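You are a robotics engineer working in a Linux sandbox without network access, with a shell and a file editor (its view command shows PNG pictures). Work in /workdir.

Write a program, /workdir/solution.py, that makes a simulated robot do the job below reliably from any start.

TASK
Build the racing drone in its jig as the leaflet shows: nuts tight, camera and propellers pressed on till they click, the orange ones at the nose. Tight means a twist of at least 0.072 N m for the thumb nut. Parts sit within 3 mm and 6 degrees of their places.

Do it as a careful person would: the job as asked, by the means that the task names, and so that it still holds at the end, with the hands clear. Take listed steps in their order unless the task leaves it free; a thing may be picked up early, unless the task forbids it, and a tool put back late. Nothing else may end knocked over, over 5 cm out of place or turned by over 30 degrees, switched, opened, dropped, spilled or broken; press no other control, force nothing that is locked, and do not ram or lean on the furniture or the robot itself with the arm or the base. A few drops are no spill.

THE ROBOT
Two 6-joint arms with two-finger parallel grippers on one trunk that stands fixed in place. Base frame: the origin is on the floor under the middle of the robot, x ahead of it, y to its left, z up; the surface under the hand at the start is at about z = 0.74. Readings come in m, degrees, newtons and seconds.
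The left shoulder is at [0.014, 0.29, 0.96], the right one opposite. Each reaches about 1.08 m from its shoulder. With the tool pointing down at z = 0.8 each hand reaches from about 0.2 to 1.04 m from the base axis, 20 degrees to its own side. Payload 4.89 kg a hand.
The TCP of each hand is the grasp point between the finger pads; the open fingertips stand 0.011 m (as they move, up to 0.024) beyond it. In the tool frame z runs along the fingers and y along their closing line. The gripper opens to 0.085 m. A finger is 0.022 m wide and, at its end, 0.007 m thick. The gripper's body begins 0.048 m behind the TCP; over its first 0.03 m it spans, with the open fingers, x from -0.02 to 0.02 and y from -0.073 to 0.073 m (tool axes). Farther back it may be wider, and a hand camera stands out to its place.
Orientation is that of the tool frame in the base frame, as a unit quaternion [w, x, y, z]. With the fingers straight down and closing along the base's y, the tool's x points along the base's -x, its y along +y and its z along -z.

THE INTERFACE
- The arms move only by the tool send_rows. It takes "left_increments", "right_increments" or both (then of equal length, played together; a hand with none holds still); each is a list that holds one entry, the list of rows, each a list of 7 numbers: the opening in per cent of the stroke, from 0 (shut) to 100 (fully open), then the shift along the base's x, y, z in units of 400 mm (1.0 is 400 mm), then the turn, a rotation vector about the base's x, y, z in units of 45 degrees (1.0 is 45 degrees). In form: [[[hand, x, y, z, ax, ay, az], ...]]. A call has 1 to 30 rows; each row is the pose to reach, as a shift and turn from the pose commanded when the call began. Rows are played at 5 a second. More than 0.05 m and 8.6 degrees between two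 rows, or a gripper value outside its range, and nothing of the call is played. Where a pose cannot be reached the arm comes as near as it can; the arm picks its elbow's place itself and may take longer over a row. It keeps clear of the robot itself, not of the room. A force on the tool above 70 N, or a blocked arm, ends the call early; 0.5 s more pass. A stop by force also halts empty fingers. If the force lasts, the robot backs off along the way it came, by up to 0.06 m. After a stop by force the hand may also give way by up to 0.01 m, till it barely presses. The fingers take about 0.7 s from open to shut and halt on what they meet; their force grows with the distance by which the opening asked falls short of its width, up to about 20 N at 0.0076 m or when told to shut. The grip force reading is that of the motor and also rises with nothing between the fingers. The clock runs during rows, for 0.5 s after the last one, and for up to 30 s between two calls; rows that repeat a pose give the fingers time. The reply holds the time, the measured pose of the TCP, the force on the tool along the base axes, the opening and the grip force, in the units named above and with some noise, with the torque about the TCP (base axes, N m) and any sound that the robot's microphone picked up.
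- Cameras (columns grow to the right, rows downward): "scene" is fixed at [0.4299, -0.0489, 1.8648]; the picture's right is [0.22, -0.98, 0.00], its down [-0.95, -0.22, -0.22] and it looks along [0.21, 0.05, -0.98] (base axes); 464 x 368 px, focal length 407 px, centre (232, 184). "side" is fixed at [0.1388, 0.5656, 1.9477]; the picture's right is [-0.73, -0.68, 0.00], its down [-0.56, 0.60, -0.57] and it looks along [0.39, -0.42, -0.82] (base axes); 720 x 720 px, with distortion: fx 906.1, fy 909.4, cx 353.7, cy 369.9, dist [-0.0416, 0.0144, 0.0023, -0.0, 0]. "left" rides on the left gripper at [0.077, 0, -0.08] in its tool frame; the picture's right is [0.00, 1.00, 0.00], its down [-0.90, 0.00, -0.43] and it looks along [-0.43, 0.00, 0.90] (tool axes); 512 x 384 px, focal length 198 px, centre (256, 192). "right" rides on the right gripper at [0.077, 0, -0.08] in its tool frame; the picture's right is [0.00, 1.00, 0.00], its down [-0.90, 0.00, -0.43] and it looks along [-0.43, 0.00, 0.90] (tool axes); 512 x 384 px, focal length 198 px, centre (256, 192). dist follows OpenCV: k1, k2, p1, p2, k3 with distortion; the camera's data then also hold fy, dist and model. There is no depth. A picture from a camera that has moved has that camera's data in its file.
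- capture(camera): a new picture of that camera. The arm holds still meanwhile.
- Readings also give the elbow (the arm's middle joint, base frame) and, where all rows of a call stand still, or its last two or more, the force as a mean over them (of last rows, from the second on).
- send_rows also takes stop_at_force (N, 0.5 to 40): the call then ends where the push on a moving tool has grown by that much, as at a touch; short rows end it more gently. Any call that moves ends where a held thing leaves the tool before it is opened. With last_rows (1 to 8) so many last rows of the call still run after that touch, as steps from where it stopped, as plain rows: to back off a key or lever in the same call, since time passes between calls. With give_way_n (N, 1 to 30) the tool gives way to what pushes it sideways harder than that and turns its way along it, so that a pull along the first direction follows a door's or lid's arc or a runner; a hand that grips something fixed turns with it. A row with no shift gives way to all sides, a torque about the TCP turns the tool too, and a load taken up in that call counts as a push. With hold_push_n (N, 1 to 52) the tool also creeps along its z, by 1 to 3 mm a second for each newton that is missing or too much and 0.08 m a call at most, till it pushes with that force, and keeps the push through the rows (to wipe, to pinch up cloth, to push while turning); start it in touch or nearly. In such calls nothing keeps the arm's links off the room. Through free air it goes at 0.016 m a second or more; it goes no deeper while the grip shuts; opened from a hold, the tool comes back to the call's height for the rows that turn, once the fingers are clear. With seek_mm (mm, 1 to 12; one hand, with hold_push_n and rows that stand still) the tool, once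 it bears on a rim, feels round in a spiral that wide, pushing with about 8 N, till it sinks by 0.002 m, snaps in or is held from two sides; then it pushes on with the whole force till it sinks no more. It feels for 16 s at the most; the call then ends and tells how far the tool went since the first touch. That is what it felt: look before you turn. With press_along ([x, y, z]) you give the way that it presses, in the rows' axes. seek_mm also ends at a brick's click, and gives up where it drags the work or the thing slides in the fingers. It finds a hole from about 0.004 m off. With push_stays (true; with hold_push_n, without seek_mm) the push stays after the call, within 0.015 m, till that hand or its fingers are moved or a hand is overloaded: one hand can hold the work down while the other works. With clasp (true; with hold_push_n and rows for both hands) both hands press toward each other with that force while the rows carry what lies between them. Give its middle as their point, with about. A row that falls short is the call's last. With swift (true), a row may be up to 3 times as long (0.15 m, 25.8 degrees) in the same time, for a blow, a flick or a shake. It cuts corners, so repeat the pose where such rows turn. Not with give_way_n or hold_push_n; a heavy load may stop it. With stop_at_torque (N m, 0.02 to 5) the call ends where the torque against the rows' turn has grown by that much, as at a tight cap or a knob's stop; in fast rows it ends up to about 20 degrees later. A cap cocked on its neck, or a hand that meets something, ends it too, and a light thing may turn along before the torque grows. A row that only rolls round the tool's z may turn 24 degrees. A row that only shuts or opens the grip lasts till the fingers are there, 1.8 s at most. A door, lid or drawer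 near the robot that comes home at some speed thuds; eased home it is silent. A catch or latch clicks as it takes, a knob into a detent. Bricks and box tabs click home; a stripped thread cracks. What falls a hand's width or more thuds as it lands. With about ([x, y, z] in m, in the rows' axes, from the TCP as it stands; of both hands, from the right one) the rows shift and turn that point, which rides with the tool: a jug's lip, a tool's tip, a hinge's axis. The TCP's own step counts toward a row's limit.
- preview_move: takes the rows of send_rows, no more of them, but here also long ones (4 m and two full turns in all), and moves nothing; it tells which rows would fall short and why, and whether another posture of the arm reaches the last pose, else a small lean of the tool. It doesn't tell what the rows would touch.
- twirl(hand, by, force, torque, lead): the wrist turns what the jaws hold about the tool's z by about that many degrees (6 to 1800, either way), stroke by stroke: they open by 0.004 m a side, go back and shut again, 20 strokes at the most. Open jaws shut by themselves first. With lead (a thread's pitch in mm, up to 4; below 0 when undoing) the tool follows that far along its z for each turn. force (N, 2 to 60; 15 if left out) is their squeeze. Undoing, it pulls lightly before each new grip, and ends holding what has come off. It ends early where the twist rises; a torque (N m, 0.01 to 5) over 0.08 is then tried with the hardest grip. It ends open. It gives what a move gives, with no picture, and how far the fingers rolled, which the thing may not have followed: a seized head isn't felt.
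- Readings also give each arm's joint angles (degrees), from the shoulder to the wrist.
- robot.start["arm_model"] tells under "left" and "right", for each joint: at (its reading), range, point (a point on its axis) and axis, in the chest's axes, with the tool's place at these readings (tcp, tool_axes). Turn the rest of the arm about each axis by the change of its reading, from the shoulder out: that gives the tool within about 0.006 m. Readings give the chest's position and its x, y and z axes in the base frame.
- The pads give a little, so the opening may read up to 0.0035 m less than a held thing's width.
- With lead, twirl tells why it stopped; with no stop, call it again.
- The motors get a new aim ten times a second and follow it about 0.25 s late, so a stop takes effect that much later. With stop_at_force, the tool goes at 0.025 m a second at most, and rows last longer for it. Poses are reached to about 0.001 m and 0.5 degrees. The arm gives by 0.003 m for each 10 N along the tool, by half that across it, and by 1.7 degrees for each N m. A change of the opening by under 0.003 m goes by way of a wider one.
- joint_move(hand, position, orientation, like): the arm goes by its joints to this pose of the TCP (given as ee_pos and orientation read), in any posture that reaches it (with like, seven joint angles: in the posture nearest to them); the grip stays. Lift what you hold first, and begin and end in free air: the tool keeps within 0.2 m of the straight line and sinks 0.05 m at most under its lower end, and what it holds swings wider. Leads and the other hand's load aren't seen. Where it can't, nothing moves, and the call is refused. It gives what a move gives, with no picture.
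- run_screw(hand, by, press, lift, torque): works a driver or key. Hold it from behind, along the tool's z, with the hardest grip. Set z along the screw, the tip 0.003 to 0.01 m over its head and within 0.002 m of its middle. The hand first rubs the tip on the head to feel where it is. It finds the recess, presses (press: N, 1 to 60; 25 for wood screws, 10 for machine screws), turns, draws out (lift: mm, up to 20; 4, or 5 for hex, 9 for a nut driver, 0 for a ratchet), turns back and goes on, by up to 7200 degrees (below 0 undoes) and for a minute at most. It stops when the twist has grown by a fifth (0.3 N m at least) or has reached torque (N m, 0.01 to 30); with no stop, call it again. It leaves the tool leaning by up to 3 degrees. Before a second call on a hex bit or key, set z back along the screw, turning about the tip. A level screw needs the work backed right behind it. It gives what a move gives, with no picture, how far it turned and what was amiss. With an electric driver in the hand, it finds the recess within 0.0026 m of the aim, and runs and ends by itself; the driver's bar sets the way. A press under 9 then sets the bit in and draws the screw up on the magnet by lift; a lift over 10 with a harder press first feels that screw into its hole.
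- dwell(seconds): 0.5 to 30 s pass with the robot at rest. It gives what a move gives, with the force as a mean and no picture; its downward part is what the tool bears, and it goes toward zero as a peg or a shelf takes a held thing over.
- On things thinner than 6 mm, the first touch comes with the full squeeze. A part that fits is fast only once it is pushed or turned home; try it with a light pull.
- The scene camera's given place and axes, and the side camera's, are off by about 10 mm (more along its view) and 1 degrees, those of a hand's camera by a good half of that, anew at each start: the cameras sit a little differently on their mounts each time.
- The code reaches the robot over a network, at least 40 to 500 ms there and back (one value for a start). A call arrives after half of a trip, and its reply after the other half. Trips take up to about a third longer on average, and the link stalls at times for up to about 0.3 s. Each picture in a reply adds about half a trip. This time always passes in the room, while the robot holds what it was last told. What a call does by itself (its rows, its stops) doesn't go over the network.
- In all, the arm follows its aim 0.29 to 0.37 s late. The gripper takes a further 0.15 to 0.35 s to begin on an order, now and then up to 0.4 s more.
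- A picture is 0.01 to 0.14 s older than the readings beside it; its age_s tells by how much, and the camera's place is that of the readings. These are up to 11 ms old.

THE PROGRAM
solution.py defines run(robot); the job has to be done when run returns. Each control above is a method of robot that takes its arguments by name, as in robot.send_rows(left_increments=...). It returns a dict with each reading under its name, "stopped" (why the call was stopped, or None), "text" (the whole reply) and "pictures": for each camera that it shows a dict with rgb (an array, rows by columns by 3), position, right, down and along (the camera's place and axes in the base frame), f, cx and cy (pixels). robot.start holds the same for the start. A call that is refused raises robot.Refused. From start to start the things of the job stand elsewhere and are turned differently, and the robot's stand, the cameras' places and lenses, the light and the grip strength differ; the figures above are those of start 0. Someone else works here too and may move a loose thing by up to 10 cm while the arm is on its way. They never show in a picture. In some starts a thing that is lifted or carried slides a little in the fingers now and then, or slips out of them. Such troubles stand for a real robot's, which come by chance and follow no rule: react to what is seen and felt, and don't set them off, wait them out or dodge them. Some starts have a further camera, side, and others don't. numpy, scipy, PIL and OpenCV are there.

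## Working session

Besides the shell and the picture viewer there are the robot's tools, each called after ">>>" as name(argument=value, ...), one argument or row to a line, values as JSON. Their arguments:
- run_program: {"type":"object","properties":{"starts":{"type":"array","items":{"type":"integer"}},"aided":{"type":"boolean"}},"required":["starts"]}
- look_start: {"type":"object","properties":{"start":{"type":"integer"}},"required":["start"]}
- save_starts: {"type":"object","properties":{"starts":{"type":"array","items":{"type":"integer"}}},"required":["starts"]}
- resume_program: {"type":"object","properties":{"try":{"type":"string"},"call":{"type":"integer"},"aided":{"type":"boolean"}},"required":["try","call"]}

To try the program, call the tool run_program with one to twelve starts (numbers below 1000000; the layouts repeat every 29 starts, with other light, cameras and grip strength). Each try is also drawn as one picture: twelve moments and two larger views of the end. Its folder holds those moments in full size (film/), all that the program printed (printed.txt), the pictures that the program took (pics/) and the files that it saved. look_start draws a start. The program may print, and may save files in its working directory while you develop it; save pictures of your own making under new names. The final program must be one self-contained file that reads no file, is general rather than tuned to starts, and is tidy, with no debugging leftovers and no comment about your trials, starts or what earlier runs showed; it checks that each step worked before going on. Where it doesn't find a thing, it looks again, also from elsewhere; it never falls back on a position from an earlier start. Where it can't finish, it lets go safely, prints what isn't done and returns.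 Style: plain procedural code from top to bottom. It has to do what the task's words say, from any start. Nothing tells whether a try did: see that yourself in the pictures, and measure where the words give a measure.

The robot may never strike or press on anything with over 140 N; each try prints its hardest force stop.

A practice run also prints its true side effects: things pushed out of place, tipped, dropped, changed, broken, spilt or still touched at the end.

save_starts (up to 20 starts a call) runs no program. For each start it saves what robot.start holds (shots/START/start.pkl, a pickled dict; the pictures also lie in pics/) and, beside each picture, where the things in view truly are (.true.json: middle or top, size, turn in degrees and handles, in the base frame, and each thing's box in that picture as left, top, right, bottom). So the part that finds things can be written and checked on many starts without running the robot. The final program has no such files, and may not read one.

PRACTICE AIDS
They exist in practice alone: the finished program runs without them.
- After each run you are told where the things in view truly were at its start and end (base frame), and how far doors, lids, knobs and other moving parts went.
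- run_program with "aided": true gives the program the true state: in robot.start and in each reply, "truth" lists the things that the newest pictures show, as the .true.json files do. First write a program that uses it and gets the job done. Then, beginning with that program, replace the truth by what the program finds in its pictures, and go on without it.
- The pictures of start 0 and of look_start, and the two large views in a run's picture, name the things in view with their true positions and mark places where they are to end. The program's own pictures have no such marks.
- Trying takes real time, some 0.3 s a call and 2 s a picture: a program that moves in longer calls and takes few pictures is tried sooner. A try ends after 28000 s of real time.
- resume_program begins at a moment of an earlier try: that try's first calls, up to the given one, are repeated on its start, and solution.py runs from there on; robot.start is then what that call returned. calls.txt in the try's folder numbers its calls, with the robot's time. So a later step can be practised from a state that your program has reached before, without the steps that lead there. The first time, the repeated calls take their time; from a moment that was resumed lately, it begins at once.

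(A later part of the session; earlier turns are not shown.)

```bash
cd /workdir && cat src/a_base.py src/b_shapes.py
```

```text
"""Builds the racing drone in its jig. Lengths are in mm and angles in degrees; poses are 4 x 4 matrices."""
from functools import lru_cache
from itertools import product

import cv2
import numpy as np
from scipy.ndimage import map_coordinates
from scipy.spatial.transform import Rotation

HANDS = ("left", "right")
SIDE = {"left": 1, "right": -1}
CORNERS = ((1, 1), (-1, 1), (-1, -1), (1, -1))
AROUND = np.array([(np.cos(angle), np.sin(angle)) for angle in np.arange(8) * np.pi / 4])
PROPELLERS = ("orange propeller", "teal propeller")
W = {}  # all that is known of the robot and the bench


# ---------------------------------------------------------------- poses

def pose(place=(0, 0, 0), turn=(0, 0, 0)):
    """The pose at a place, turned by a rotation vector."""
    result = np.eye(4)
    result[:3, :3] = cv2.Rodrigues(np.radians(turn, dtype=float))[0]
    result[:3, 3] = place
    return result


def flat(x, y, z, yaw=0.0):
    return pose((x, y, z), (0, 0, yaw))


def inverse(frame):
    return np.linalg.inv(frame)


def apply(frame, points):
    return np.asarray(points, float) @ frame[:3, :3].T + frame[:3, 3]


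def turn_of(frame):
    return Rotation.from_matrix(frame[:3, :3]).as_rotvec(degrees=True)


def yaw_of(frame):
    return np.degrees(np.arctan2(frame[1, 0] - frame[0, 1], frame[0, 0] + frame[1, 1]))


def raised(frame, height):
    return pose((0, 0, height)) @ frame


def turned(frame, pivot, turn):
    """A pose turned about a point, by a rotation vector in the base's axes."""
    return pose(pivot, turn) @ pose(-np.asarray(pivot)) @ frame


def length(vector):
    return np.sqrt(np.square(vector).sum(-1))


def cross(first, second):
    return np.array([first[k - 2] * second[k - 1] - first[k - 1] * second[k - 2] for k in range(3)])


def unit(vector):
    return vector / (length(vector)[..., None] + 1e-12)


def wrapped(angle):
    return (angle + 180) % 360 - 180


def apart(first, second):
    """The distance and the angle between two poses."""
    return length(first[:3, 3] - second[:3, 3]), length(turn_of(first @ inverse(second)))


DOWN = pose(turn=(0, 180, 0))
LENS = pose((77, 0, -80), (0, -25.45, 0)) @ flat(0, 0, 0, 90)
PINCH = pose((0, 0, 21))  # where the fingertips hold a part


def hand_pose(place, yaw=0.0, lean=(0, 0)):
    """The tool pointing down with its camera behind it as seen along yaw, then leant about the base's x and y."""
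    return pose(place, (lean[0], lean[1], 0)) @ flat(0, 0, 0, yaw) @ DOWN


def yaw_and_lean(tool):
    axis = cross((0, 0, -1), tool[:3, 2])
    lean = unit(axis) * np.degrees(np.arctan2(length(axis), -tool[2, 2]))
    return yaw_of(pose(turn=-lean) @ tool @ DOWN), lean[:2]


def reach_of_tips(gap):
    """How far the fingertips stand beyond the TCP at an opening."""
    return np.sqrt(57.5 ** 2 - (gap / 2 - 5.5) ** 2) - 33.0


# ---------------------------------------------------------------- the arms

UPPER_ARM, FOREARM, WRIST_OFFSET, WRIST_LINK, HAND_LENGTH = 425.0, 392.0, 134.0, 100.0, 242.0


def posture(hand, tool):
    """How the arm stands with its tool at a pose: spare reach, two joint angles and balls that enclose its links."""
    mirror = np.array([1, -SIDE[hand], 1])
    root = W["root"][hand] * mirror
    tip, ahead, fingers = tool[:3, 3] * mirror, -tool[:3, 0] * mirror, tool[:3, 2] * mirror
    wrist = tip - HAND_LENGTH * fingers
    out = wrist - root
    pan = np.arctan2(out[1], out[0]) - np.arcsin(min(1.0, WRIST_OFFSET / length(out[:2])))
    along, inward = np.array([np.cos(pan), np.sin(pan), 0]), np.array([-np.sin(pan), np.cos(pan), 0])
    link = unit(cross(fingers, inward))
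    knuckle = wrist - WRIST_LINK * link
    run, rise = (knuckle - root) @ along, knuckle[2] - root[2]
    span = np.hypot(run, rise)
    bend = np.arccos(np.clip((span ** 2 - UPPER_ARM ** 2 - FOREARM ** 2) / (2 * UPPER_ARM * FOREARM), -1, 1))
    lift = np.arctan2(run, rise) - np.arctan2(FOREARM * np.sin(bend), UPPER_ARM + FOREARM * np.cos(bend))
    elbow = root + UPPER_ARM * (np.sin(lift) * along + np.array([0, 0, np.cos(lift)]))
    roll = np.arctan2(cross(link, ahead) @ fingers, link @ ahead)
    balls = np.array([elbow - 5 * inward, knuckle - 147 * inward, knuckle - 10 * link, wrist - 20 * fingers,
                      wrist + 80 * fingers]) * mirror
    return {"spare": UPPER_ARM + FOREARM - span, "pan": np.degrees(pan), "roll": np.degrees(roll),
            "balls": balls, "radii": np.array([58, 45, 45, 45, 45])}


def reachable(hand, tool):
    """Whether the arm gets its tool to a pose, and keeps off the walls there."""
    stance = posture(hand, tool)
    sideways = stance["balls"][:, 1] * SIDE[hand] + stance["radii"]
    return stance["spare"] > 8 and abs(stance["roll"]) < 168 and sideways.max() < W["wall"][hand] - 15


def unwound_yaw(hand, tool):
    """The tool's yaw, counted so that the last joint gets from one such yaw to any other within its range."""
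    stance = posture(hand, tool)
    near = (stance["roll"] - stance["pan"]) * SIDE[hand]
    return near + wrapped(yaw_and_lean(tool)[0] - near)


def note(reply):
    """Takes in the readings of a reply. After a stop, both arms go on from where they are."""
    W["reply"] = reply
    W["heard"] += str(reply.get("heard", ""))
    for hand in HANDS:
        w, x, y, z = reply[hand + "_orientation"]
        turn = Rotation.from_quat([x, y, z, w]).as_rotvec(degrees=True)
        W["tool"][hand] = pose(1000 * np.array(reply[hand + "_ee_pos"]), turn)
        W["gap"][hand] = 1000 * reply[hand + "_finger_gap"]
        W["force"][hand] = np.array(reply[hand + "_wrist_force"])
    if reply.get("stopped"):
        W["aim"] = dict(W["tool"])
    return reply


def play(hand, path, gap=None, **options):
    """Moves the tool through the poses of a path, a row each, until something stops it."""
    if gap is not None:
        W["grip"][hand] = float(np.clip(gap / 0.85, 0, 100))
    for first in range(0, len(path), 22):
        part, start = path[first:first + 22], W["aim"][hand]
        rows = [[W["grip"][hand], *((goal[:3, 3] - start[:3, 3]) / 400).tolist(),
                 *(turn_of(goal @ inverse(start)) / 45).tolist()] for goal in part]
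        reply = note(W["robot"].send_rows(**{hand + "_increments": [rows]}, **options))
        W["aim"][hand] = part[-1]
        distance, angle = apart(part[-1], W["tool"][hand])
        settled = first + 22 >= len(path)
        if reply["stopped"] or "hold_push_n" in options or (settled and (distance > 8 or angle > 3)):
            W["aim"][hand] = W["tool"][hand]
            break
    return reply


def line(hand, start, goal, step=40.0):
    """The poses on the straight way from one pose to another."""
    yaws = unwound_yaw(hand, start), unwound_yaw(hand, goal)
    leans = yaw_and_lean(start)[1], yaw_and_lean(goal)[1]
    turning = np.hypot(yaws[1] - yaws[0], length(leans[1] - leans[0]))
    count = int(np.ceil(max(apart(start, goal)[0] / step, turning / 7.5, 1)))
    return [hand_pose(start[:3, 3] * (1 - t) + goal[:3, 3] * t, yaws[0] * (1 - t) + yaws[1] * t,
                      leans[0] * (1 - t) + leans[1] * t) for t in np.arange(1, count + 1) / count]


def glide(hand, *goals, gap=None, step=40.0, rest=2, **options):
    """Moves straight from goal to goal and rests at the last one for some rows."""
    path = [W["aim"][hand]]
    for goal in goals:
        path += line(hand, path[-1], goal, step)
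    return play(hand, path[1:] + [path[-1]] * rest, gap, **options)


def settle(hand, goal, tolerance):
    """Brings the tool closely to a pose. The arm ignores very small steps, so it backs off and comes again."""
    for attempt in range(5):
        distance, angle = apart(W["tool"][hand], goal)
        if distance < tolerance and angle < 0.45:
            break
        if attempt:
            miss = 0.7 * (W["tool"][hand][:3, 3] - goal[:3, 3])
            W["aim"][hand] = pose(miss) @ turned(goal, goal[:3, 3], 0.7 * turn_of(W["tool"][hand] @ inverse(goal)))
        play(hand, [raised(goal @ flat(0, 0, 0, 1.3), 3), goal, goal, goal])
    return apart(W["tool"][hand], goal)[0] < 2


def lower(hand, stages, force=3.0):
    """Goes straight down until it touches, in stages: each a height and the step by which it is approached."""
    path, top = [W["aim"][hand]], W["tool"][hand][2, 3]
    for height, step in stages:
        if height < top:
            path += line(hand, path[-1], raised(path[-1], height - top), step)
            top = height
    return bool(play(hand, path[1:] + path[-1:], stop_at_force=force)["stopped"])


def squeeze(hand, gap):
    """Opens or shuts the fingers and waits for them."""
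    return play(hand, [W["aim"][hand]] * 4, gap)


def park(hand):
    """Takes a hand up and back, out of the other one's way."""
    rest = hand_pose((420, 330 * SIDE[hand], W["table"] + 290))
    if apart(W["aim"][hand], rest)[0] > 20:
        glide(hand, raised(W["aim"][hand], max(0, W["table"] + 170 - W["aim"][hand][2, 3])), rest, gap=85, rest=0)


def begin(robot):
    W.clear()
    W.update(robot=robot, heard="", tool={}, gap={}, force={}, mount={hand: np.eye(4) for hand in HANDS},
             offsets={hand: [] for hand in HANDS}, tint={hand: TABLE_RGB for hand in HANDS}, sighted=set(),
             wall={hand: np.inf for hand in HANDS}, load={hand: None for hand in HANDS}, table=740.0,
             loose=[], built=[], dropped=False, faults=[])
    start = note(robot.start)
    W["aim"] = dict(W["tool"])
    W["grip"] = {hand: min(100.0, W["gap"][hand] / 0.85) for hand in HANDS}
    W["root"] = {hand: 1000 * (np.array(start["arm_model"][hand]["point"][0]) + start["chest position"])
                 for hand in HANDS}


# ---------------------------------------------------------------- shapes

OTHER, TABLE, UNSEEN, WHITE, GREY, DARK, RED, ORANGE, GOLD, GREEN, TEAL, BLUE, PURPLE, KNOWN = range(14)
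UP = np.array([0.0, 0.0, 1.0])


def prism(colour, outline, low, high, edges="all", frame=np.eye(4)):
    """A convex solid: an anticlockwise outline between two heights. Edges tells which of them show crisply."""
    foot = np.c_[outline, np.full(len(outline), float(low))]
    top, along = foot + (high - low) * UP, np.roll(foot, -1, 0) - foot
    out = unit(np.cross(along, UP))
    lines = [(top[i], along[i], out[i], UP) for i in range(len(top)) if edges != "none"]
    if edges == "all":
        lines += [(foot[i], along[i], out[i], -UP) for i in range(len(top))]
        lines += [(foot[i], top[i] - foot[i], out[i], out[i - 1]) for i in range(len(top))]
    marks = []
    for start, run, first, second in lines:
        count = int(np.clip(length(run) / 2.5, 1, 24))
        marks += [(start + (0.1 + 0.8 * (k + 0.5) / count) * run, unit(run), first, second) for k in range(count)]
    normals = np.vstack([UP, -UP, out])
    solid = {"colour": colour, "corners": np.vstack([foot, top]), "marks": np.reshape(marks, (-1, 4, 3)),
             "faces": np.c_[normals, np.r_[-high, low, -(out * foot).sum(1)]]}
    return moved(solid, frame)


def moved(solid, frame):
    marks = solid["marks"] @ frame[:3, :3].T
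    marks[:, 0] += frame[:3, 3]
    return {"colour": solid["colour"], "corners": apply(frame, solid["corners"]), "marks": marks,
            "faces": solid["faces"] @ inverse(frame)}


def box(colour, xs, ys, zs, edges="all", frame=np.eye(4)):
    return prism(colour, [(xs[0], ys[0]), (xs[1], ys[0]), (xs[1], ys[1]), (xs[0], ys[1])], *zs, edges, frame)


def drum(colour, centre, radius, zs, edges="all", frame=np.eye(4)):
    angles = np.arange(16) * np.pi / 8
    return prism(colour, centre + 1.013 * radius * np.c_[np.cos(angles), np.sin(angles)], *zs, edges, frame)


def shape_of(*solids):
    """Solids gathered into arrays. A mark is a point of an edge, the edge's direction and its faces' normals."""
    most = max(len(solid["faces"]) for solid in solids)
    return {"solids": solids, "colours": np.array([solid["colour"] for solid in solids]),
            "corners": np.vstack([solid["corners"] for solid in solids]),
            "faces": np.array([np.resize(solid["faces"], (most, 4)) for solid in solids]),
            "marks": np.vstack([solid["marks"] for solid in solids]),
            "mark_colours": np.concatenate([[solid["colour"]] * len(solid["marks"]) for solid in solids])}


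def cast(shape, eye, rays):
    """How far rays go until they meet a shape, and the colour that they meet."""
    faces = shape["faces"].astype(np.float32)
    slopes = faces[..., :3] @ rays.T.astype(np.float32) + 1e-9
    crossings = -(faces @ np.append(eye, 1).astype(np.float32))[..., None] / slopes
    entry = np.where(slopes < 0, crossings, 0).max(1)
    entry[entry >= np.where(slopes > 0, crossings, np.inf).min(1)] = np.inf
    return entry.min(0), np.where(np.isinf(entry.min(0)), OTHER, shape["colours"][entry.argmin(0)])


def skin_of(shape):
    """Points all over a shape's solids, closer together on the small ones."""
    points = []
    for solid in shape["solids"]:
        foot, top = np.split(solid["corners"], 2)
        step = np.clip(np.ptp(solid["corners"], axis=0).min() / 4, 3.5, 12)
        ends = np.hstack([foot, top])
        rim = np.vstack([np.linspace(first, second, int(length((second - first)[:3]) / step) + 1, endpoint=False)
                         for first, second in zip(ends, np.roll(ends, -1, 0))])
        points += list(np.linspace(rim[:, :3], rim[:, 3:], int(length(top[0] - foot[0]) / step) + 2))
        rings = int(-(solid["faces"][2:] @ np.append(foot.mean(0), 1)).max() / step)
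        points += [ring.reshape(-1, 3) for ring in np.linspace(ends.mean(0), rim, rings + 1, endpoint=False)]
    return np.vstack(points)


def hand_shape(gap):
    """The wrist, the gripper's camera and body and the fingers at an opening, in the tool's frame."""
    tip, pad = reach_of_tips(gap), gap / 2
    solids = [drum(DARK, (0, 0), 46, (-290, -150), "none"), box(DARK, (30, 95), (-23, 23), (-125, -80), "none"),
              drum(DARK, (0, 0), 40, (-150, -78), "none"), box(DARK, (-20, 20), (-32, 32), (-78, -49), "none")]
    for side in (0, 180):
        across = flat(0, 0, 0, side) @ pose(turn=np.full(3, 120 / np.sqrt(3)))
        solids += [box(DARK, (pad, pad + 7), (tip - 38, tip), (-11, 11), "none", across),
                   prism(DARK, [(pad + 6, tip - 48), (pad + 17, tip - 48), (pad + 14, tip - 9), (pad + 6, tip - 6)],
                         -8, 8, "none", across),
                   prism(DARK, [(8, -72), (20, -78), (pad + 13, tip - 46), (pad + 7, tip - 39), (pad + 2, tip - 44)],
                         -18, 18, "none", across),
                   prism(DARK, [(20, -84), (68, -84), (pad + 33, tip - 48), (pad + 25, tip - 44), (pad + 8, tip - 44)],
                         -13, 13, "none", across)]
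    return shape_of(*solids)


def mirrored(side):
    """The outline whose one half is given, about the x axis."""
    return [(x, -y) for x, y in side] + [(x, y) for x, y in side[::-1] if y]


def propeller_shape(colour):
    blade = mirrored([(8, 4.7), (20, 7.8), (34, 8.45), (50, 6.65), (63.4, 2.1)])
    return shape_of(drum(colour, (0, 0), 7.2, (0, 16.6)),
                    *(prism(colour, blade, -0.5, 0.5, frame=flat(0, 0, 4.9, yaw) @ pose(turn=(21, 0, 0)))
                      for yaw in (0, 180)))


EAR = mirrored([(20, 8), (48, 8), (52, 6.9), (55, 4), (56.1, 0)])
SHAPES = {
    "jig": shape_of(box(WHITE, (-107.65, 107.65), (-107.65, 107.65), (0, 6.7), "top"),
                    box(WHITE, (-65, 65), (-48, 48), (0, 21), "none"),
                    *(drum(WHITE, (88.4 * x, 88.4 * y), 11, (0, 24.5), "none") for x, y in CORNERS),
                    box(DARK, (-42, 42), (-42, 42), (21, 24.5), "none"),
                    box(DARK, (-64, 58), (-16, 16), (21, 24.5), "none"),
                    box(ORANGE, (-63.4, -38.2), (-12.6, 12.6), (24.5, 31.7), "top"),
                    box(DARK, (-60.4, -41.2), (-9.6, 9.6), (24.5, 31.8), "none"),
                    *(drum(GREY, (15.25 * x, 15.25 * y), 1.5, (24.5, 54.5), "none") for x, y in CORNERS),
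                    *(drum(GREY, (34 * x, 34 * y), 2, (24.5, 72.5), "none") for x, y in CORNERS)),
    "arm": shape_of(box(DARK, (13.8, 115), (-7.9, 7.9), (0, 5)), box(GOLD, (56.8, 60.4), (-3.4, 3.4), (5, 8.2)),
                    drum(DARK, (125, 0), 15.3, (0, 8)), drum(DARK, (125, 0), 13, (8, 21), "none"),
                    drum(GREY, (125, 0), 12.7, (21, 24.9), "top"), drum(GREY, (125, 0), 2.5, (24.9, 34), "none")),
    "speed controller": shape_of(box(DARK, (-21, 21), (-21, 21), (0, 3), "none"),
                                 box(GOLD, (21, 40.6), (-7.7, 7.7), (1.4, 7.9)),
                                 box(BLUE, (-19.9, 20.6), (-11.6, 11.6), (3, 7.2)),
                                 box(BLUE, (-11, 11), (-20.6, 20.6), (3, 6.6)),
                                 *(drum(DARK, (15.25 * x, 15.25 * y), 3.3, (3, 9), "none") for x, y in CORNERS)),
    "flight controller": shape_of(box(GREEN, (-19, 19), (-19, 19), (0, 3), "none"),
                                  box(DARK, (-14, 7), (-7.5, 7.5), (3, 8.8), "none"),
                                  prism(WHITE, [(-13.7, 0), (-3.8, -6.9), (-3.8, 6.9)], 8.8, 9),
                                  box(WHITE, (-3.8, 6.3), (-2.6, 2.6), (8.8, 9)),
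                                  box(WHITE, (12.9, 18.3), (-8.1, 8.1), (8.3, 8.5)),
                                  box(WHITE, (-7, 7), (13.3, 18.7), (8.3, 8.5)),
                                  box(GREY, (-7, 7), (-18.7, -13.3), (8.3, 8.5), "none"),
                                  *(drum(DARK, (15.25 * x, 15.25 * y), 3.3, (3, 9), "none") for x, y in CORNERS)),
    "camera": shape_of(box(RED, (-9.1, 9.1), (-9.1, 9.1), (0, 23.8)),
                       drum(DARK, (0, 0), 6.4, (9.1, 17.8), frame=pose((0, 0, 15.9), (0, -90, 0)))),
    "standoff": shape_of(drum(PURPLE, (0, 0), 5.75, (0.2, 29.6))),
    "top plate": shape_of(box(DARK, (-48, 48), (-19.1, 19.1), (0, 3)),
                          box(GREY, (-20, 20), (-17.8, 17.8), (3, 9.1), "top"),
                          *(prism(DARK, EAR, 0, 3, frame=flat(0, 0, 0, yaw)) for yaw in (45, 135, 225, 315))),
    "nut": shape_of(drum(GOLD, (0, 0), 7.35, (0.7, 9.4))),
    "orange propeller": propeller_shape(ORANGE),
    "teal propeller": propeller_shape(TEAL),
}
WINDINGS = shape_of(drum(ORANGE, (0, 0), 11.1, (-0.3, -0.2)))  # of the motor under a propeller
NUTS = shape_of(*(drum(GOLD, (34 * x, 34 * y), 7.35, (64.6, 73.3)) for x, y in CORNERS))  # on the frame
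SKINS = {kind: skin_of(shape) for kind, shape in SHAPES.items()}
```

```bash
cd /workdir && cat src/c_sight.py src/d_jig.py
```

```text
# ---------------------------------------------------------------- pictures

TABLE_RGB = np.array([112.0, 134.0, 154.0])
HUES = {RED: (-20, 12, 0.55, 35), ORANGE: (12, 35, 0.62, 70), GOLD: (35, 64, 0.55, 35), GREEN: (90, 168, 0.35, 25),
        TEAL: (168, 192, 0.6, 60), BLUE: (198, 230, 0.68, 55), PURPLE: (236, 300, 0.38, 30)}
GLARES = {GOLD: (35, 64, 0.22, 250), TEAL: (168, 195, 0.25, 140)}
CHANNELS = {WHITE: (0.8, 0, 0), GREY: (0.8, 0, 0), DARK: (1.2, 0, -1.7), RED: (1, -1, 0), ORANGE: (0.7, 0, -0.7),
            GOLD: (0.35, 0.35, -1), GREEN: (-0.4, 1, -1.2), TEAL: (-0.9, 1.2, -0.4), BLUE: (-1.2, 0, 0.8),
            PURPLE: (0.6, -1.6, 0.6)}


def hue_saturation_value(rgb):
    hue, saturation, value = cv2.split(cv2.cvtColor(rgb.astype(np.float32), cv2.COLOR_RGB2HSV))
    return (hue + 40) % 360 - 40, saturation, value


def colours_of(rgb):
    """Sorts the pixels of a balanced picture by colour."""
    hue, saturation, value = hue_saturation_value(rgb)
    colours = np.full(hue.shape, OTHER, np.uint8)
    colours[saturation < 0.22] = GREY
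    colours[(saturation < 0.22) & (value > 165)] = WHITE
    colours[(value < 55) | ((saturation < 0.3) & (value < 80))] = DARK
    colours[(hue > 188) & (hue < 228) & (saturation > 0.13 + 0.2 * np.clip(1.5 - value / 80, 0, 1))
            & (saturation < 0.6) & (value > 55)] = TABLE
    for colour, (first, last, least_saturation, least_value) in [*HUES.items(), *GLARES.items()]:
        colours[(hue >= first) & (hue < last) & (saturation > least_saturation) & (value > least_value)] = colour
    return colours


def picture_of(hand, shot):
    """A hand camera's shot with its colours balanced on the table's, and the fingers masked."""
    turn = Rotation.from_matrix(np.array([shot["right"], shot["down"], shot["along"]]).T).as_rotvec(degrees=True)
    given, read = pose(1000 * np.array(shot["position"]), turn), W["tool"][hand] @ LENS
    W["offsets"][hand].append(np.r_[given[:3, 3] - read[:3, 3], turn_of(given @ inverse(read))])
    hue, saturation, value = hue_saturation_value(shot["rgb"])
    table = shot["rgb"][(hue > 180) & (hue < 235) & (saturation > 0.08) & (saturation < 0.55) & (value > 70)]
    if len(table) > 8000:
        W["tint"][hand] = np.percentile(table, 60, axis=0)
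    rgb = (shot["rgb"] * TABLE_RGB / W["tint"][hand]).astype(np.float32)
    picture = {"hand": hand, "given": given, "rgb": rgb, "colours": colours_of(rgb), "f": shot["f"],
               "centre": np.array([shot["cx"], shot["cy"]]) - 0.5}
    fingers = hand_shape(W["gap"][hand])["solids"][3:]
    picture["colours"][covered(picture, fingers, tool_at(picture), 1 if hand in W["sighted"] else 16)] = UNSEEN
    return picture


def look(hand):
    return picture_of(hand, W["robot"].capture(camera=hand)["pictures"][hand])


def tool_at(picture):
    """Where the tool stood for a picture. The camera's data are finer than the readings but have a steady offset."""
    if picture.get("offsets") != len(W["offsets"][picture["hand"]]):
        offset = np.mean(W["offsets"][picture["hand"]], axis=0)
        lens = pose(turn=-offset[3:]) @ picture["given"]
        lens[:3, 3] = picture["given"][:3, 3] - offset[:3]
        picture.update(tool=lens @ inverse(LENS), offsets=len(W["offsets"][picture["hand"]]))
    return picture["tool"]


def lens_at(picture):
    return tool_at(picture) @ LENS @ W["mount"][picture["hand"]]


def view_of(target, yaw, distance, pitch=0.0):
    """The tool pose whose camera has a target at a distance, in the free part of its picture."""
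    tool = flat(0, 0, 0, yaw) @ pose(turn=(0, -pitch, 0)) @ DOWN
    return pose(target - apply(tool, LENS[:3, 3] + distance * np.array([-0.2, 0, 0.98]))) @ tool


def pixels_of(picture, points, lens=None):
    seen = apply(inverse(lens_at(picture) if lens is None else lens), points)
    return seen[..., :2] / np.maximum(seen[..., 2:], 5) * picture["f"] + picture["centre"]


def rays_of(picture, pixels):
    rays = np.insert((np.asarray(pixels) - picture["centre"]) / picture["f"], 2, 1, axis=-1)
    return unit(rays) @ lens_at(picture)[:3, :3].T


def point_at(picture, pixel, height):
    """The point at a height that shows at a pixel."""
    eye, ray = lens_at(picture)[:3, 3], rays_of(picture, pixel)
    return eye + ray * (height - eye[2]) / min(ray[2], -0.05)


def colours_at(picture, pixels):
    rows, columns = picture["colours"].shape
    column, row = np.moveaxis(np.rint(pixels).astype(int), -1, 0)
    inside = (column >= 0) & (column < columns) & (row >= 0) & (row < rows)
    return np.where(inside, picture["colours"][row.clip(0, rows - 1), column.clip(0, columns - 1)], UNSEEN)


def covered(picture, solids, frame, margin):
    """The pixels that solids at a pose cover, with a margin."""
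    mask = np.zeros(picture["colours"].shape, np.uint8)
    for solid in solids:
        corners = pixels_of(picture, apply(frame, solid["corners"])).clip(-5000, 5000)
        cv2.fillConvexPoly(mask, cv2.convexHull(np.rint(corners).astype(np.int32)), 1)
    return cv2.dilate(mask, np.ones((2 * margin + 1, 2 * margin + 1))) > 0


# ---------------------------------------------------------------- finding a shape in pictures

def votes_for(colour):
    """How each colour seen speaks for a place that should have a colour."""
    votes = np.full(13, -0.3, np.float32)
    votes[[TABLE, UNSEEN, OTHER]] = 0 if colour == GREY else -1, 0, 0.2
    akin = {DARK: [GREY], GREY: [WHITE, DARK, ORANGE], WHITE: [GREY], GREEN: [DARK, GREY, OTHER, BLUE],
            BLUE: [DARK], GOLD: [ORANGE], PURPLE: [DARK], RED: [DARK]}
    votes[akin.get(colour, [])] = 0.8 if colour == GREEN else 0.5
    votes[colour] = 1
    return votes


def likeness(picture, shape, frame, spread=0.0):
    """How well a picture shows a shape at a pose, slid sideways by up to spread. Gives the score and that pose."""
    corners = apply(frame, shape["corners"])
    outline, eye, middle = pixels_of(picture, corners), lens_at(picture)[:3, 3], corners.mean(0)
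    step = max(np.ptp(outline, axis=0).max() / 32, 0.8)
    slack = int(np.ceil(spread * picture["f"] / length(middle - eye) / step))
    axes = [np.arange(-4 - slack, np.ptp(side) // step + 5 + slack) * step + side.min() for side in outline.T]
    grid = np.stack(np.meshgrid(*axes), axis=-1)
    inner = grid[slack:grid.shape[0] - slack, slack:grid.shape[1] - slack]
    rays = rays_of(picture, inner.reshape(-1, 2)) @ frame[:3, :3]
    wanted = cast(shape, apply(inverse(frame), eye), rays)[1].reshape(inner.shape[:2])
    seen, body = colours_at(picture, grid), (wanted != OTHER).astype(np.uint8)
    rim = cv2.dilate(body, np.ones((9, 9))) > cv2.dilate(body, np.ones((5, 5)))
    present = [colour for colour in np.unique(wanted) if colour != OTHER]
    if not present:
        return -1.0, frame
    main = max(present, key=lambda colour: (wanted == colour).sum())
    pairs = [(votes_for(colour)[seen], wanted == colour) for colour in present]
    pairs.append((votes_for(main).clip(0)[seen], rim * -(body.sum() / rim.sum())))
    scores = sum(cv2.matchTemplate(image.astype(np.float32), mask.astype(np.float32), cv2.TM_CCORR)
                 for image, mask in pairs)
    row, column = np.unravel_index(scores.argmax(), scores.shape)
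    shifted = pixels_of(picture, middle) + step * (np.array([column, row]) - slack)
    return scores.max() / body.sum(), pose(point_at(picture, shifted, middle[2]) - middle) @ frame


def edges_of(picture, shape, frame, lens, span):
    """Seeks a shape's outline within span pixels. Gives its points, where they were found and the way across."""
    eye = apply(inverse(frame), lens[:3, 3])
    facing = np.einsum("nij,nj->ni", shape["marks"][:, 2:], eye - shape["marks"][:, 0]) > 0
    outline = facing[:, 0] != facing[:, 1]
    (points, along, first, second), colours = shape["marks"][outline].swapaxes(0, 1), shape["mark_colours"][outline]
    outside = points + 0.3 * unit(first + second)
    depth, behind = cast(shape, eye, unit(outside - eye))
    pixels, ahead, beside = (pixels_of(picture, apply(frame, at), lens) for at in (points, points + along, outside))
    along = unit(ahead - pixels)
    across = along[:, ::-1] * (1, -1)
    across *= np.sign(((beside - pixels) * across).sum(1))[:, None]
    steps = np.arange(-span - 1, span + 1.01, 0.5)
    probes = (pixels[:, None, None] + steps[:, None, None] * across[:, None, None]
              + np.array([-1, 0, 1])[:, None] * along[:, None, None])
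    rgb = np.stack([map_coordinates(picture["rgb"][..., k], [probes[..., 1], probes[..., 0]], order=1).mean(2)
                    for k in range(3)], axis=-1)
    profile = np.einsum("nsk,nk->ns", rgb, np.reshape([CHANNELS[colour] for colour in colours], (-1, 3)))
    fall = profile[:, :-2] - profile[:, 2:]
    fall, steps = (fall[:, :-2] + 2 * fall[:, 1:-1] + fall[:, 2:]) / 4, steps[2:-2]
    peak = (fall * np.exp(-0.5 * (steps / span) ** 2)).argmax(1)
    before, top, after = (fall[np.arange(len(peak)), np.clip(peak + k, 0, len(steps) - 1)] for k in (-1, 0, 1))
    offset = steps[peak] + np.clip(0.25 * (before - after) / np.minimum(before - 2 * top + after, -1e-6), -0.5, 0.5)
    found = pixels + offset[:, None] * across
    visible = (depth > length(points - eye) - 0.3) & (behind != colours)
    visible &= (colours_at(picture, found + across) != UNSEEN) & (colours_at(picture, pixels) != UNSEEN)
    good = visible & (top > 6) & (peak > 0) & (peak < len(steps) - 1)
    return points[good], found[good], across[good], visible.sum()


def fit(pictures, shape, frame, freedom, axes=None, spans=(4, 2.5, 2, 2)):
    """Lays a shape's outline on the edges in pictures. Freedom tells how far it may shift along and turn about the
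    axes and, with six more numbers, how far the camera may on its mount. Gives the pose, the change of the mount
    and the share of the outline that was met."""
    axes = pose(apply(frame, shape["corners"]).mean(0)) if axes is None else axes
    freedom = np.pad(np.array(freedom, float), (0, 12 - len(freedom)))
    free, change = np.eye(12)[freedom > 0] * freedom, np.zeros(12)
    lenses = [lens_at(picture) for picture in pictures]

    def poses(change):
        return axes @ pose(change[:3], change[3:6]) @ inverse(axes) @ frame, pose(change[6:9], change[9:])

    def misses(change):
        placed, mount = poses(change)
        return np.concatenate([((pixels_of(picture, apply(placed, points), lens @ mount) - found) * across).sum(1)
                               for picture, lens, (points, found, across, _) in zip(pictures, lenses, edges)])

    for span in spans:
        placed, mount = poses(change)
        edges = [edges_of(picture, shape, placed, lens @ mount, span) for picture, lens in zip(pictures, lenses)]
        miss = misses(change)
        slopes = np.array([(misses(change + 1e-4 * way) - miss) / 1e-4 for way in free]).T
        so_far, step = change[freedom > 0] / freedom[freedom > 0], np.zeros(len(free))
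        for scale in (3, 2, 1, 1, 1, 1):
            weights = 2 / (1 + ((miss + slopes @ step) / (scale * max(0.3, span / 8))) ** 2)
            step = -np.linalg.solve((slopes.T * weights) @ slopes + np.eye(len(free)),
                                    slopes.T @ (weights * miss) + so_far)
        change = change + step @ free
    met = (np.abs(miss + slopes @ step) < 0.8).sum() / max(sum(edge[3] for edge in edges), 8)
    return (*poses(change), met)


# ---------------------------------------------------------------- the jig and the cameras' mounts

def blobs_of(picture, mask, least, most):
    """The places on the table of a mask's patches whose area lies between two bounds, the largest first."""
    _, _, stats, centres = cv2.connectedComponentsWithStats(mask.astype(np.uint8))
    eye, found = lens_at(picture)[:3, 3], []
    for size, centre in zip(stats[1:, cv2.CC_STAT_AREA], centres[1:]):
        place = point_at(picture, centre, W["table"] + 8)
        area = size * ((place - eye) @ lens_at(picture)[:3, 2] / picture["f"]) ** 2
        if size >= 4 and least < area < most and length(place - eye) < 650:
            found.append((area, place))
    return [place for _, place in sorted(found, key=lambda blob: -blob[0])]


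def best_of(results):
    return max(results, key=lambda result: result[0], default=(-1.0, None))


def match(picture, shape, rests, near, spread, step=15):
    """The pose near a place in which a shape best matches a picture, and its score."""
    middle = (shape["corners"].min(0) + shape["corners"].max(0)) / 2
    frames = [flat(0, 0, W["table"], yaw) @ rest for rest, turn in rests for yaw in range(0, turn, step)]
    rough = [likeness(picture, shape, pose((near - apply(frame, middle)) * (1, 1, 0)) @ frame, spread)
             for frame in frames]
    rough.sort(key=lambda result: -result[0])
    return best_of(likeness(picture, shape, turned(frame, apply(frame, middle), (0, 0, yaw)), 8)
                   for _, frame in rough[:3] for yaw in (0, -step / 3, step / 3))


def spot_jig(picture):
    """The jig's rough pose and its score: white plate, black base and orange socket."""
    dark = cv2.morphologyEx((picture["colours"] == DARK).astype(np.uint8), cv2.MORPH_CLOSE, np.ones((5, 5)))
    results = []
    for place in blobs_of(picture, dark, 2500, 20000):
        score, frame = match(picture, SHAPES["jig"], [(np.eye(4), 360)], place, 35)
        frame, _, met = fit([picture], SHAPES["jig"], frame, (20, 20, 10, 0, 0, 8), spans=(8, 6, 4, 3, 2))
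        socket = covered(picture, SHAPES["jig"]["solids"][8:9], frame, 1)
        if (picture["colours"][socket] == ORANGE).sum() > 0.08 * socket.sum():
            results.append((score * met, frame))
    return best_of(results)


def find_jig():
    """Seeks the jig in the first pictures, then from other places, and parks both hands."""
    first = W["robot"].start["pictures"]
    score, W["jig"] = best_of(spot_jig(picture_of(hand, first[hand])) for hand in HANDS if hand in first)
    for hand in HANDS:
        park(hand)
    for x, y in ((600, 100), (750, 0), (600, 300), (450, 0)):
        for hand in HANDS:
            if score < 0.3:
                glide(hand, hand_pose((x, y * SIDE[hand], 1050)))
                score, W["jig"] = spot_jig(look(hand))
                park(hand)
    return score >= 0.3


def fit_mount(hand, pictures):
    """Fits the jig and a camera's mount to views of the jig. Tells whether they agree."""
    score, frame = best_of(spot_jig(picture) for picture in pictures[:1])
    frame = frame if score > 0.3 else W["jig"]
    for spans, height in (((16, 12, 8, 6, 4, 3), 10), ((3, 2, 2, 2), 0)):
        frame, mount, met = fit(pictures, SHAPES["jig"], frame, (10, 10, height, 0, 0, 3, 8, 8, 10, 1, 1, 1),
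                                spans=spans)
        W["mount"][hand] = W["mount"][hand] @ mount
        if not W["sighted"] and abs(frame[2, 3] - W["table"]) > 2.5:
            W["table"] = frame[2, 3]
        frame[2, 3] = W["table"]
    if met > 0.8:
        W["jig"] = frame
        W["sighted"].add(hand)
    return met > 0.8


def sight_in(hand):
    """Finds how a hand's camera sits on its mount, from views of the jig all round. Gives the pictures."""
    for farther in (0, 40):
        pictures, W["mount"][hand] = [], np.eye(4)
        for yaw, distance, pitch in ((0, 260, 8), (110, 190, 0), (60, 210, 22), (0, 190, 28), (-40, 170, 8),
                                     (-70, 230, 18), (-140, 190, 0)):
            tool = view_of(apply(W["jig"], (0, 0, 15)), yaw * SIDE[hand], distance + farther, pitch)
            if reachable(hand, tool):
                glide(hand, tool)
                pictures.append(look(hand))
        if len(pictures) > 3 and fit_mount(hand, pictures):
            return pictures
    return []


def survey(hand):
    """Pictures of a hand's half of the bench."""
    pictures = []
    for x, y, yaw, pitch in ((170, 320, -110, 14), (90, 190, 0, 12), (-40, 310, 0, 0), (-220, 220, 0, 0)):
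        glide(hand, hand_pose(apply(W["jig"], (x, y * SIDE[hand], 250)), yaw * SIDE[hand], (0, -pitch)))
        pictures.append(look(hand))
    return pictures
```

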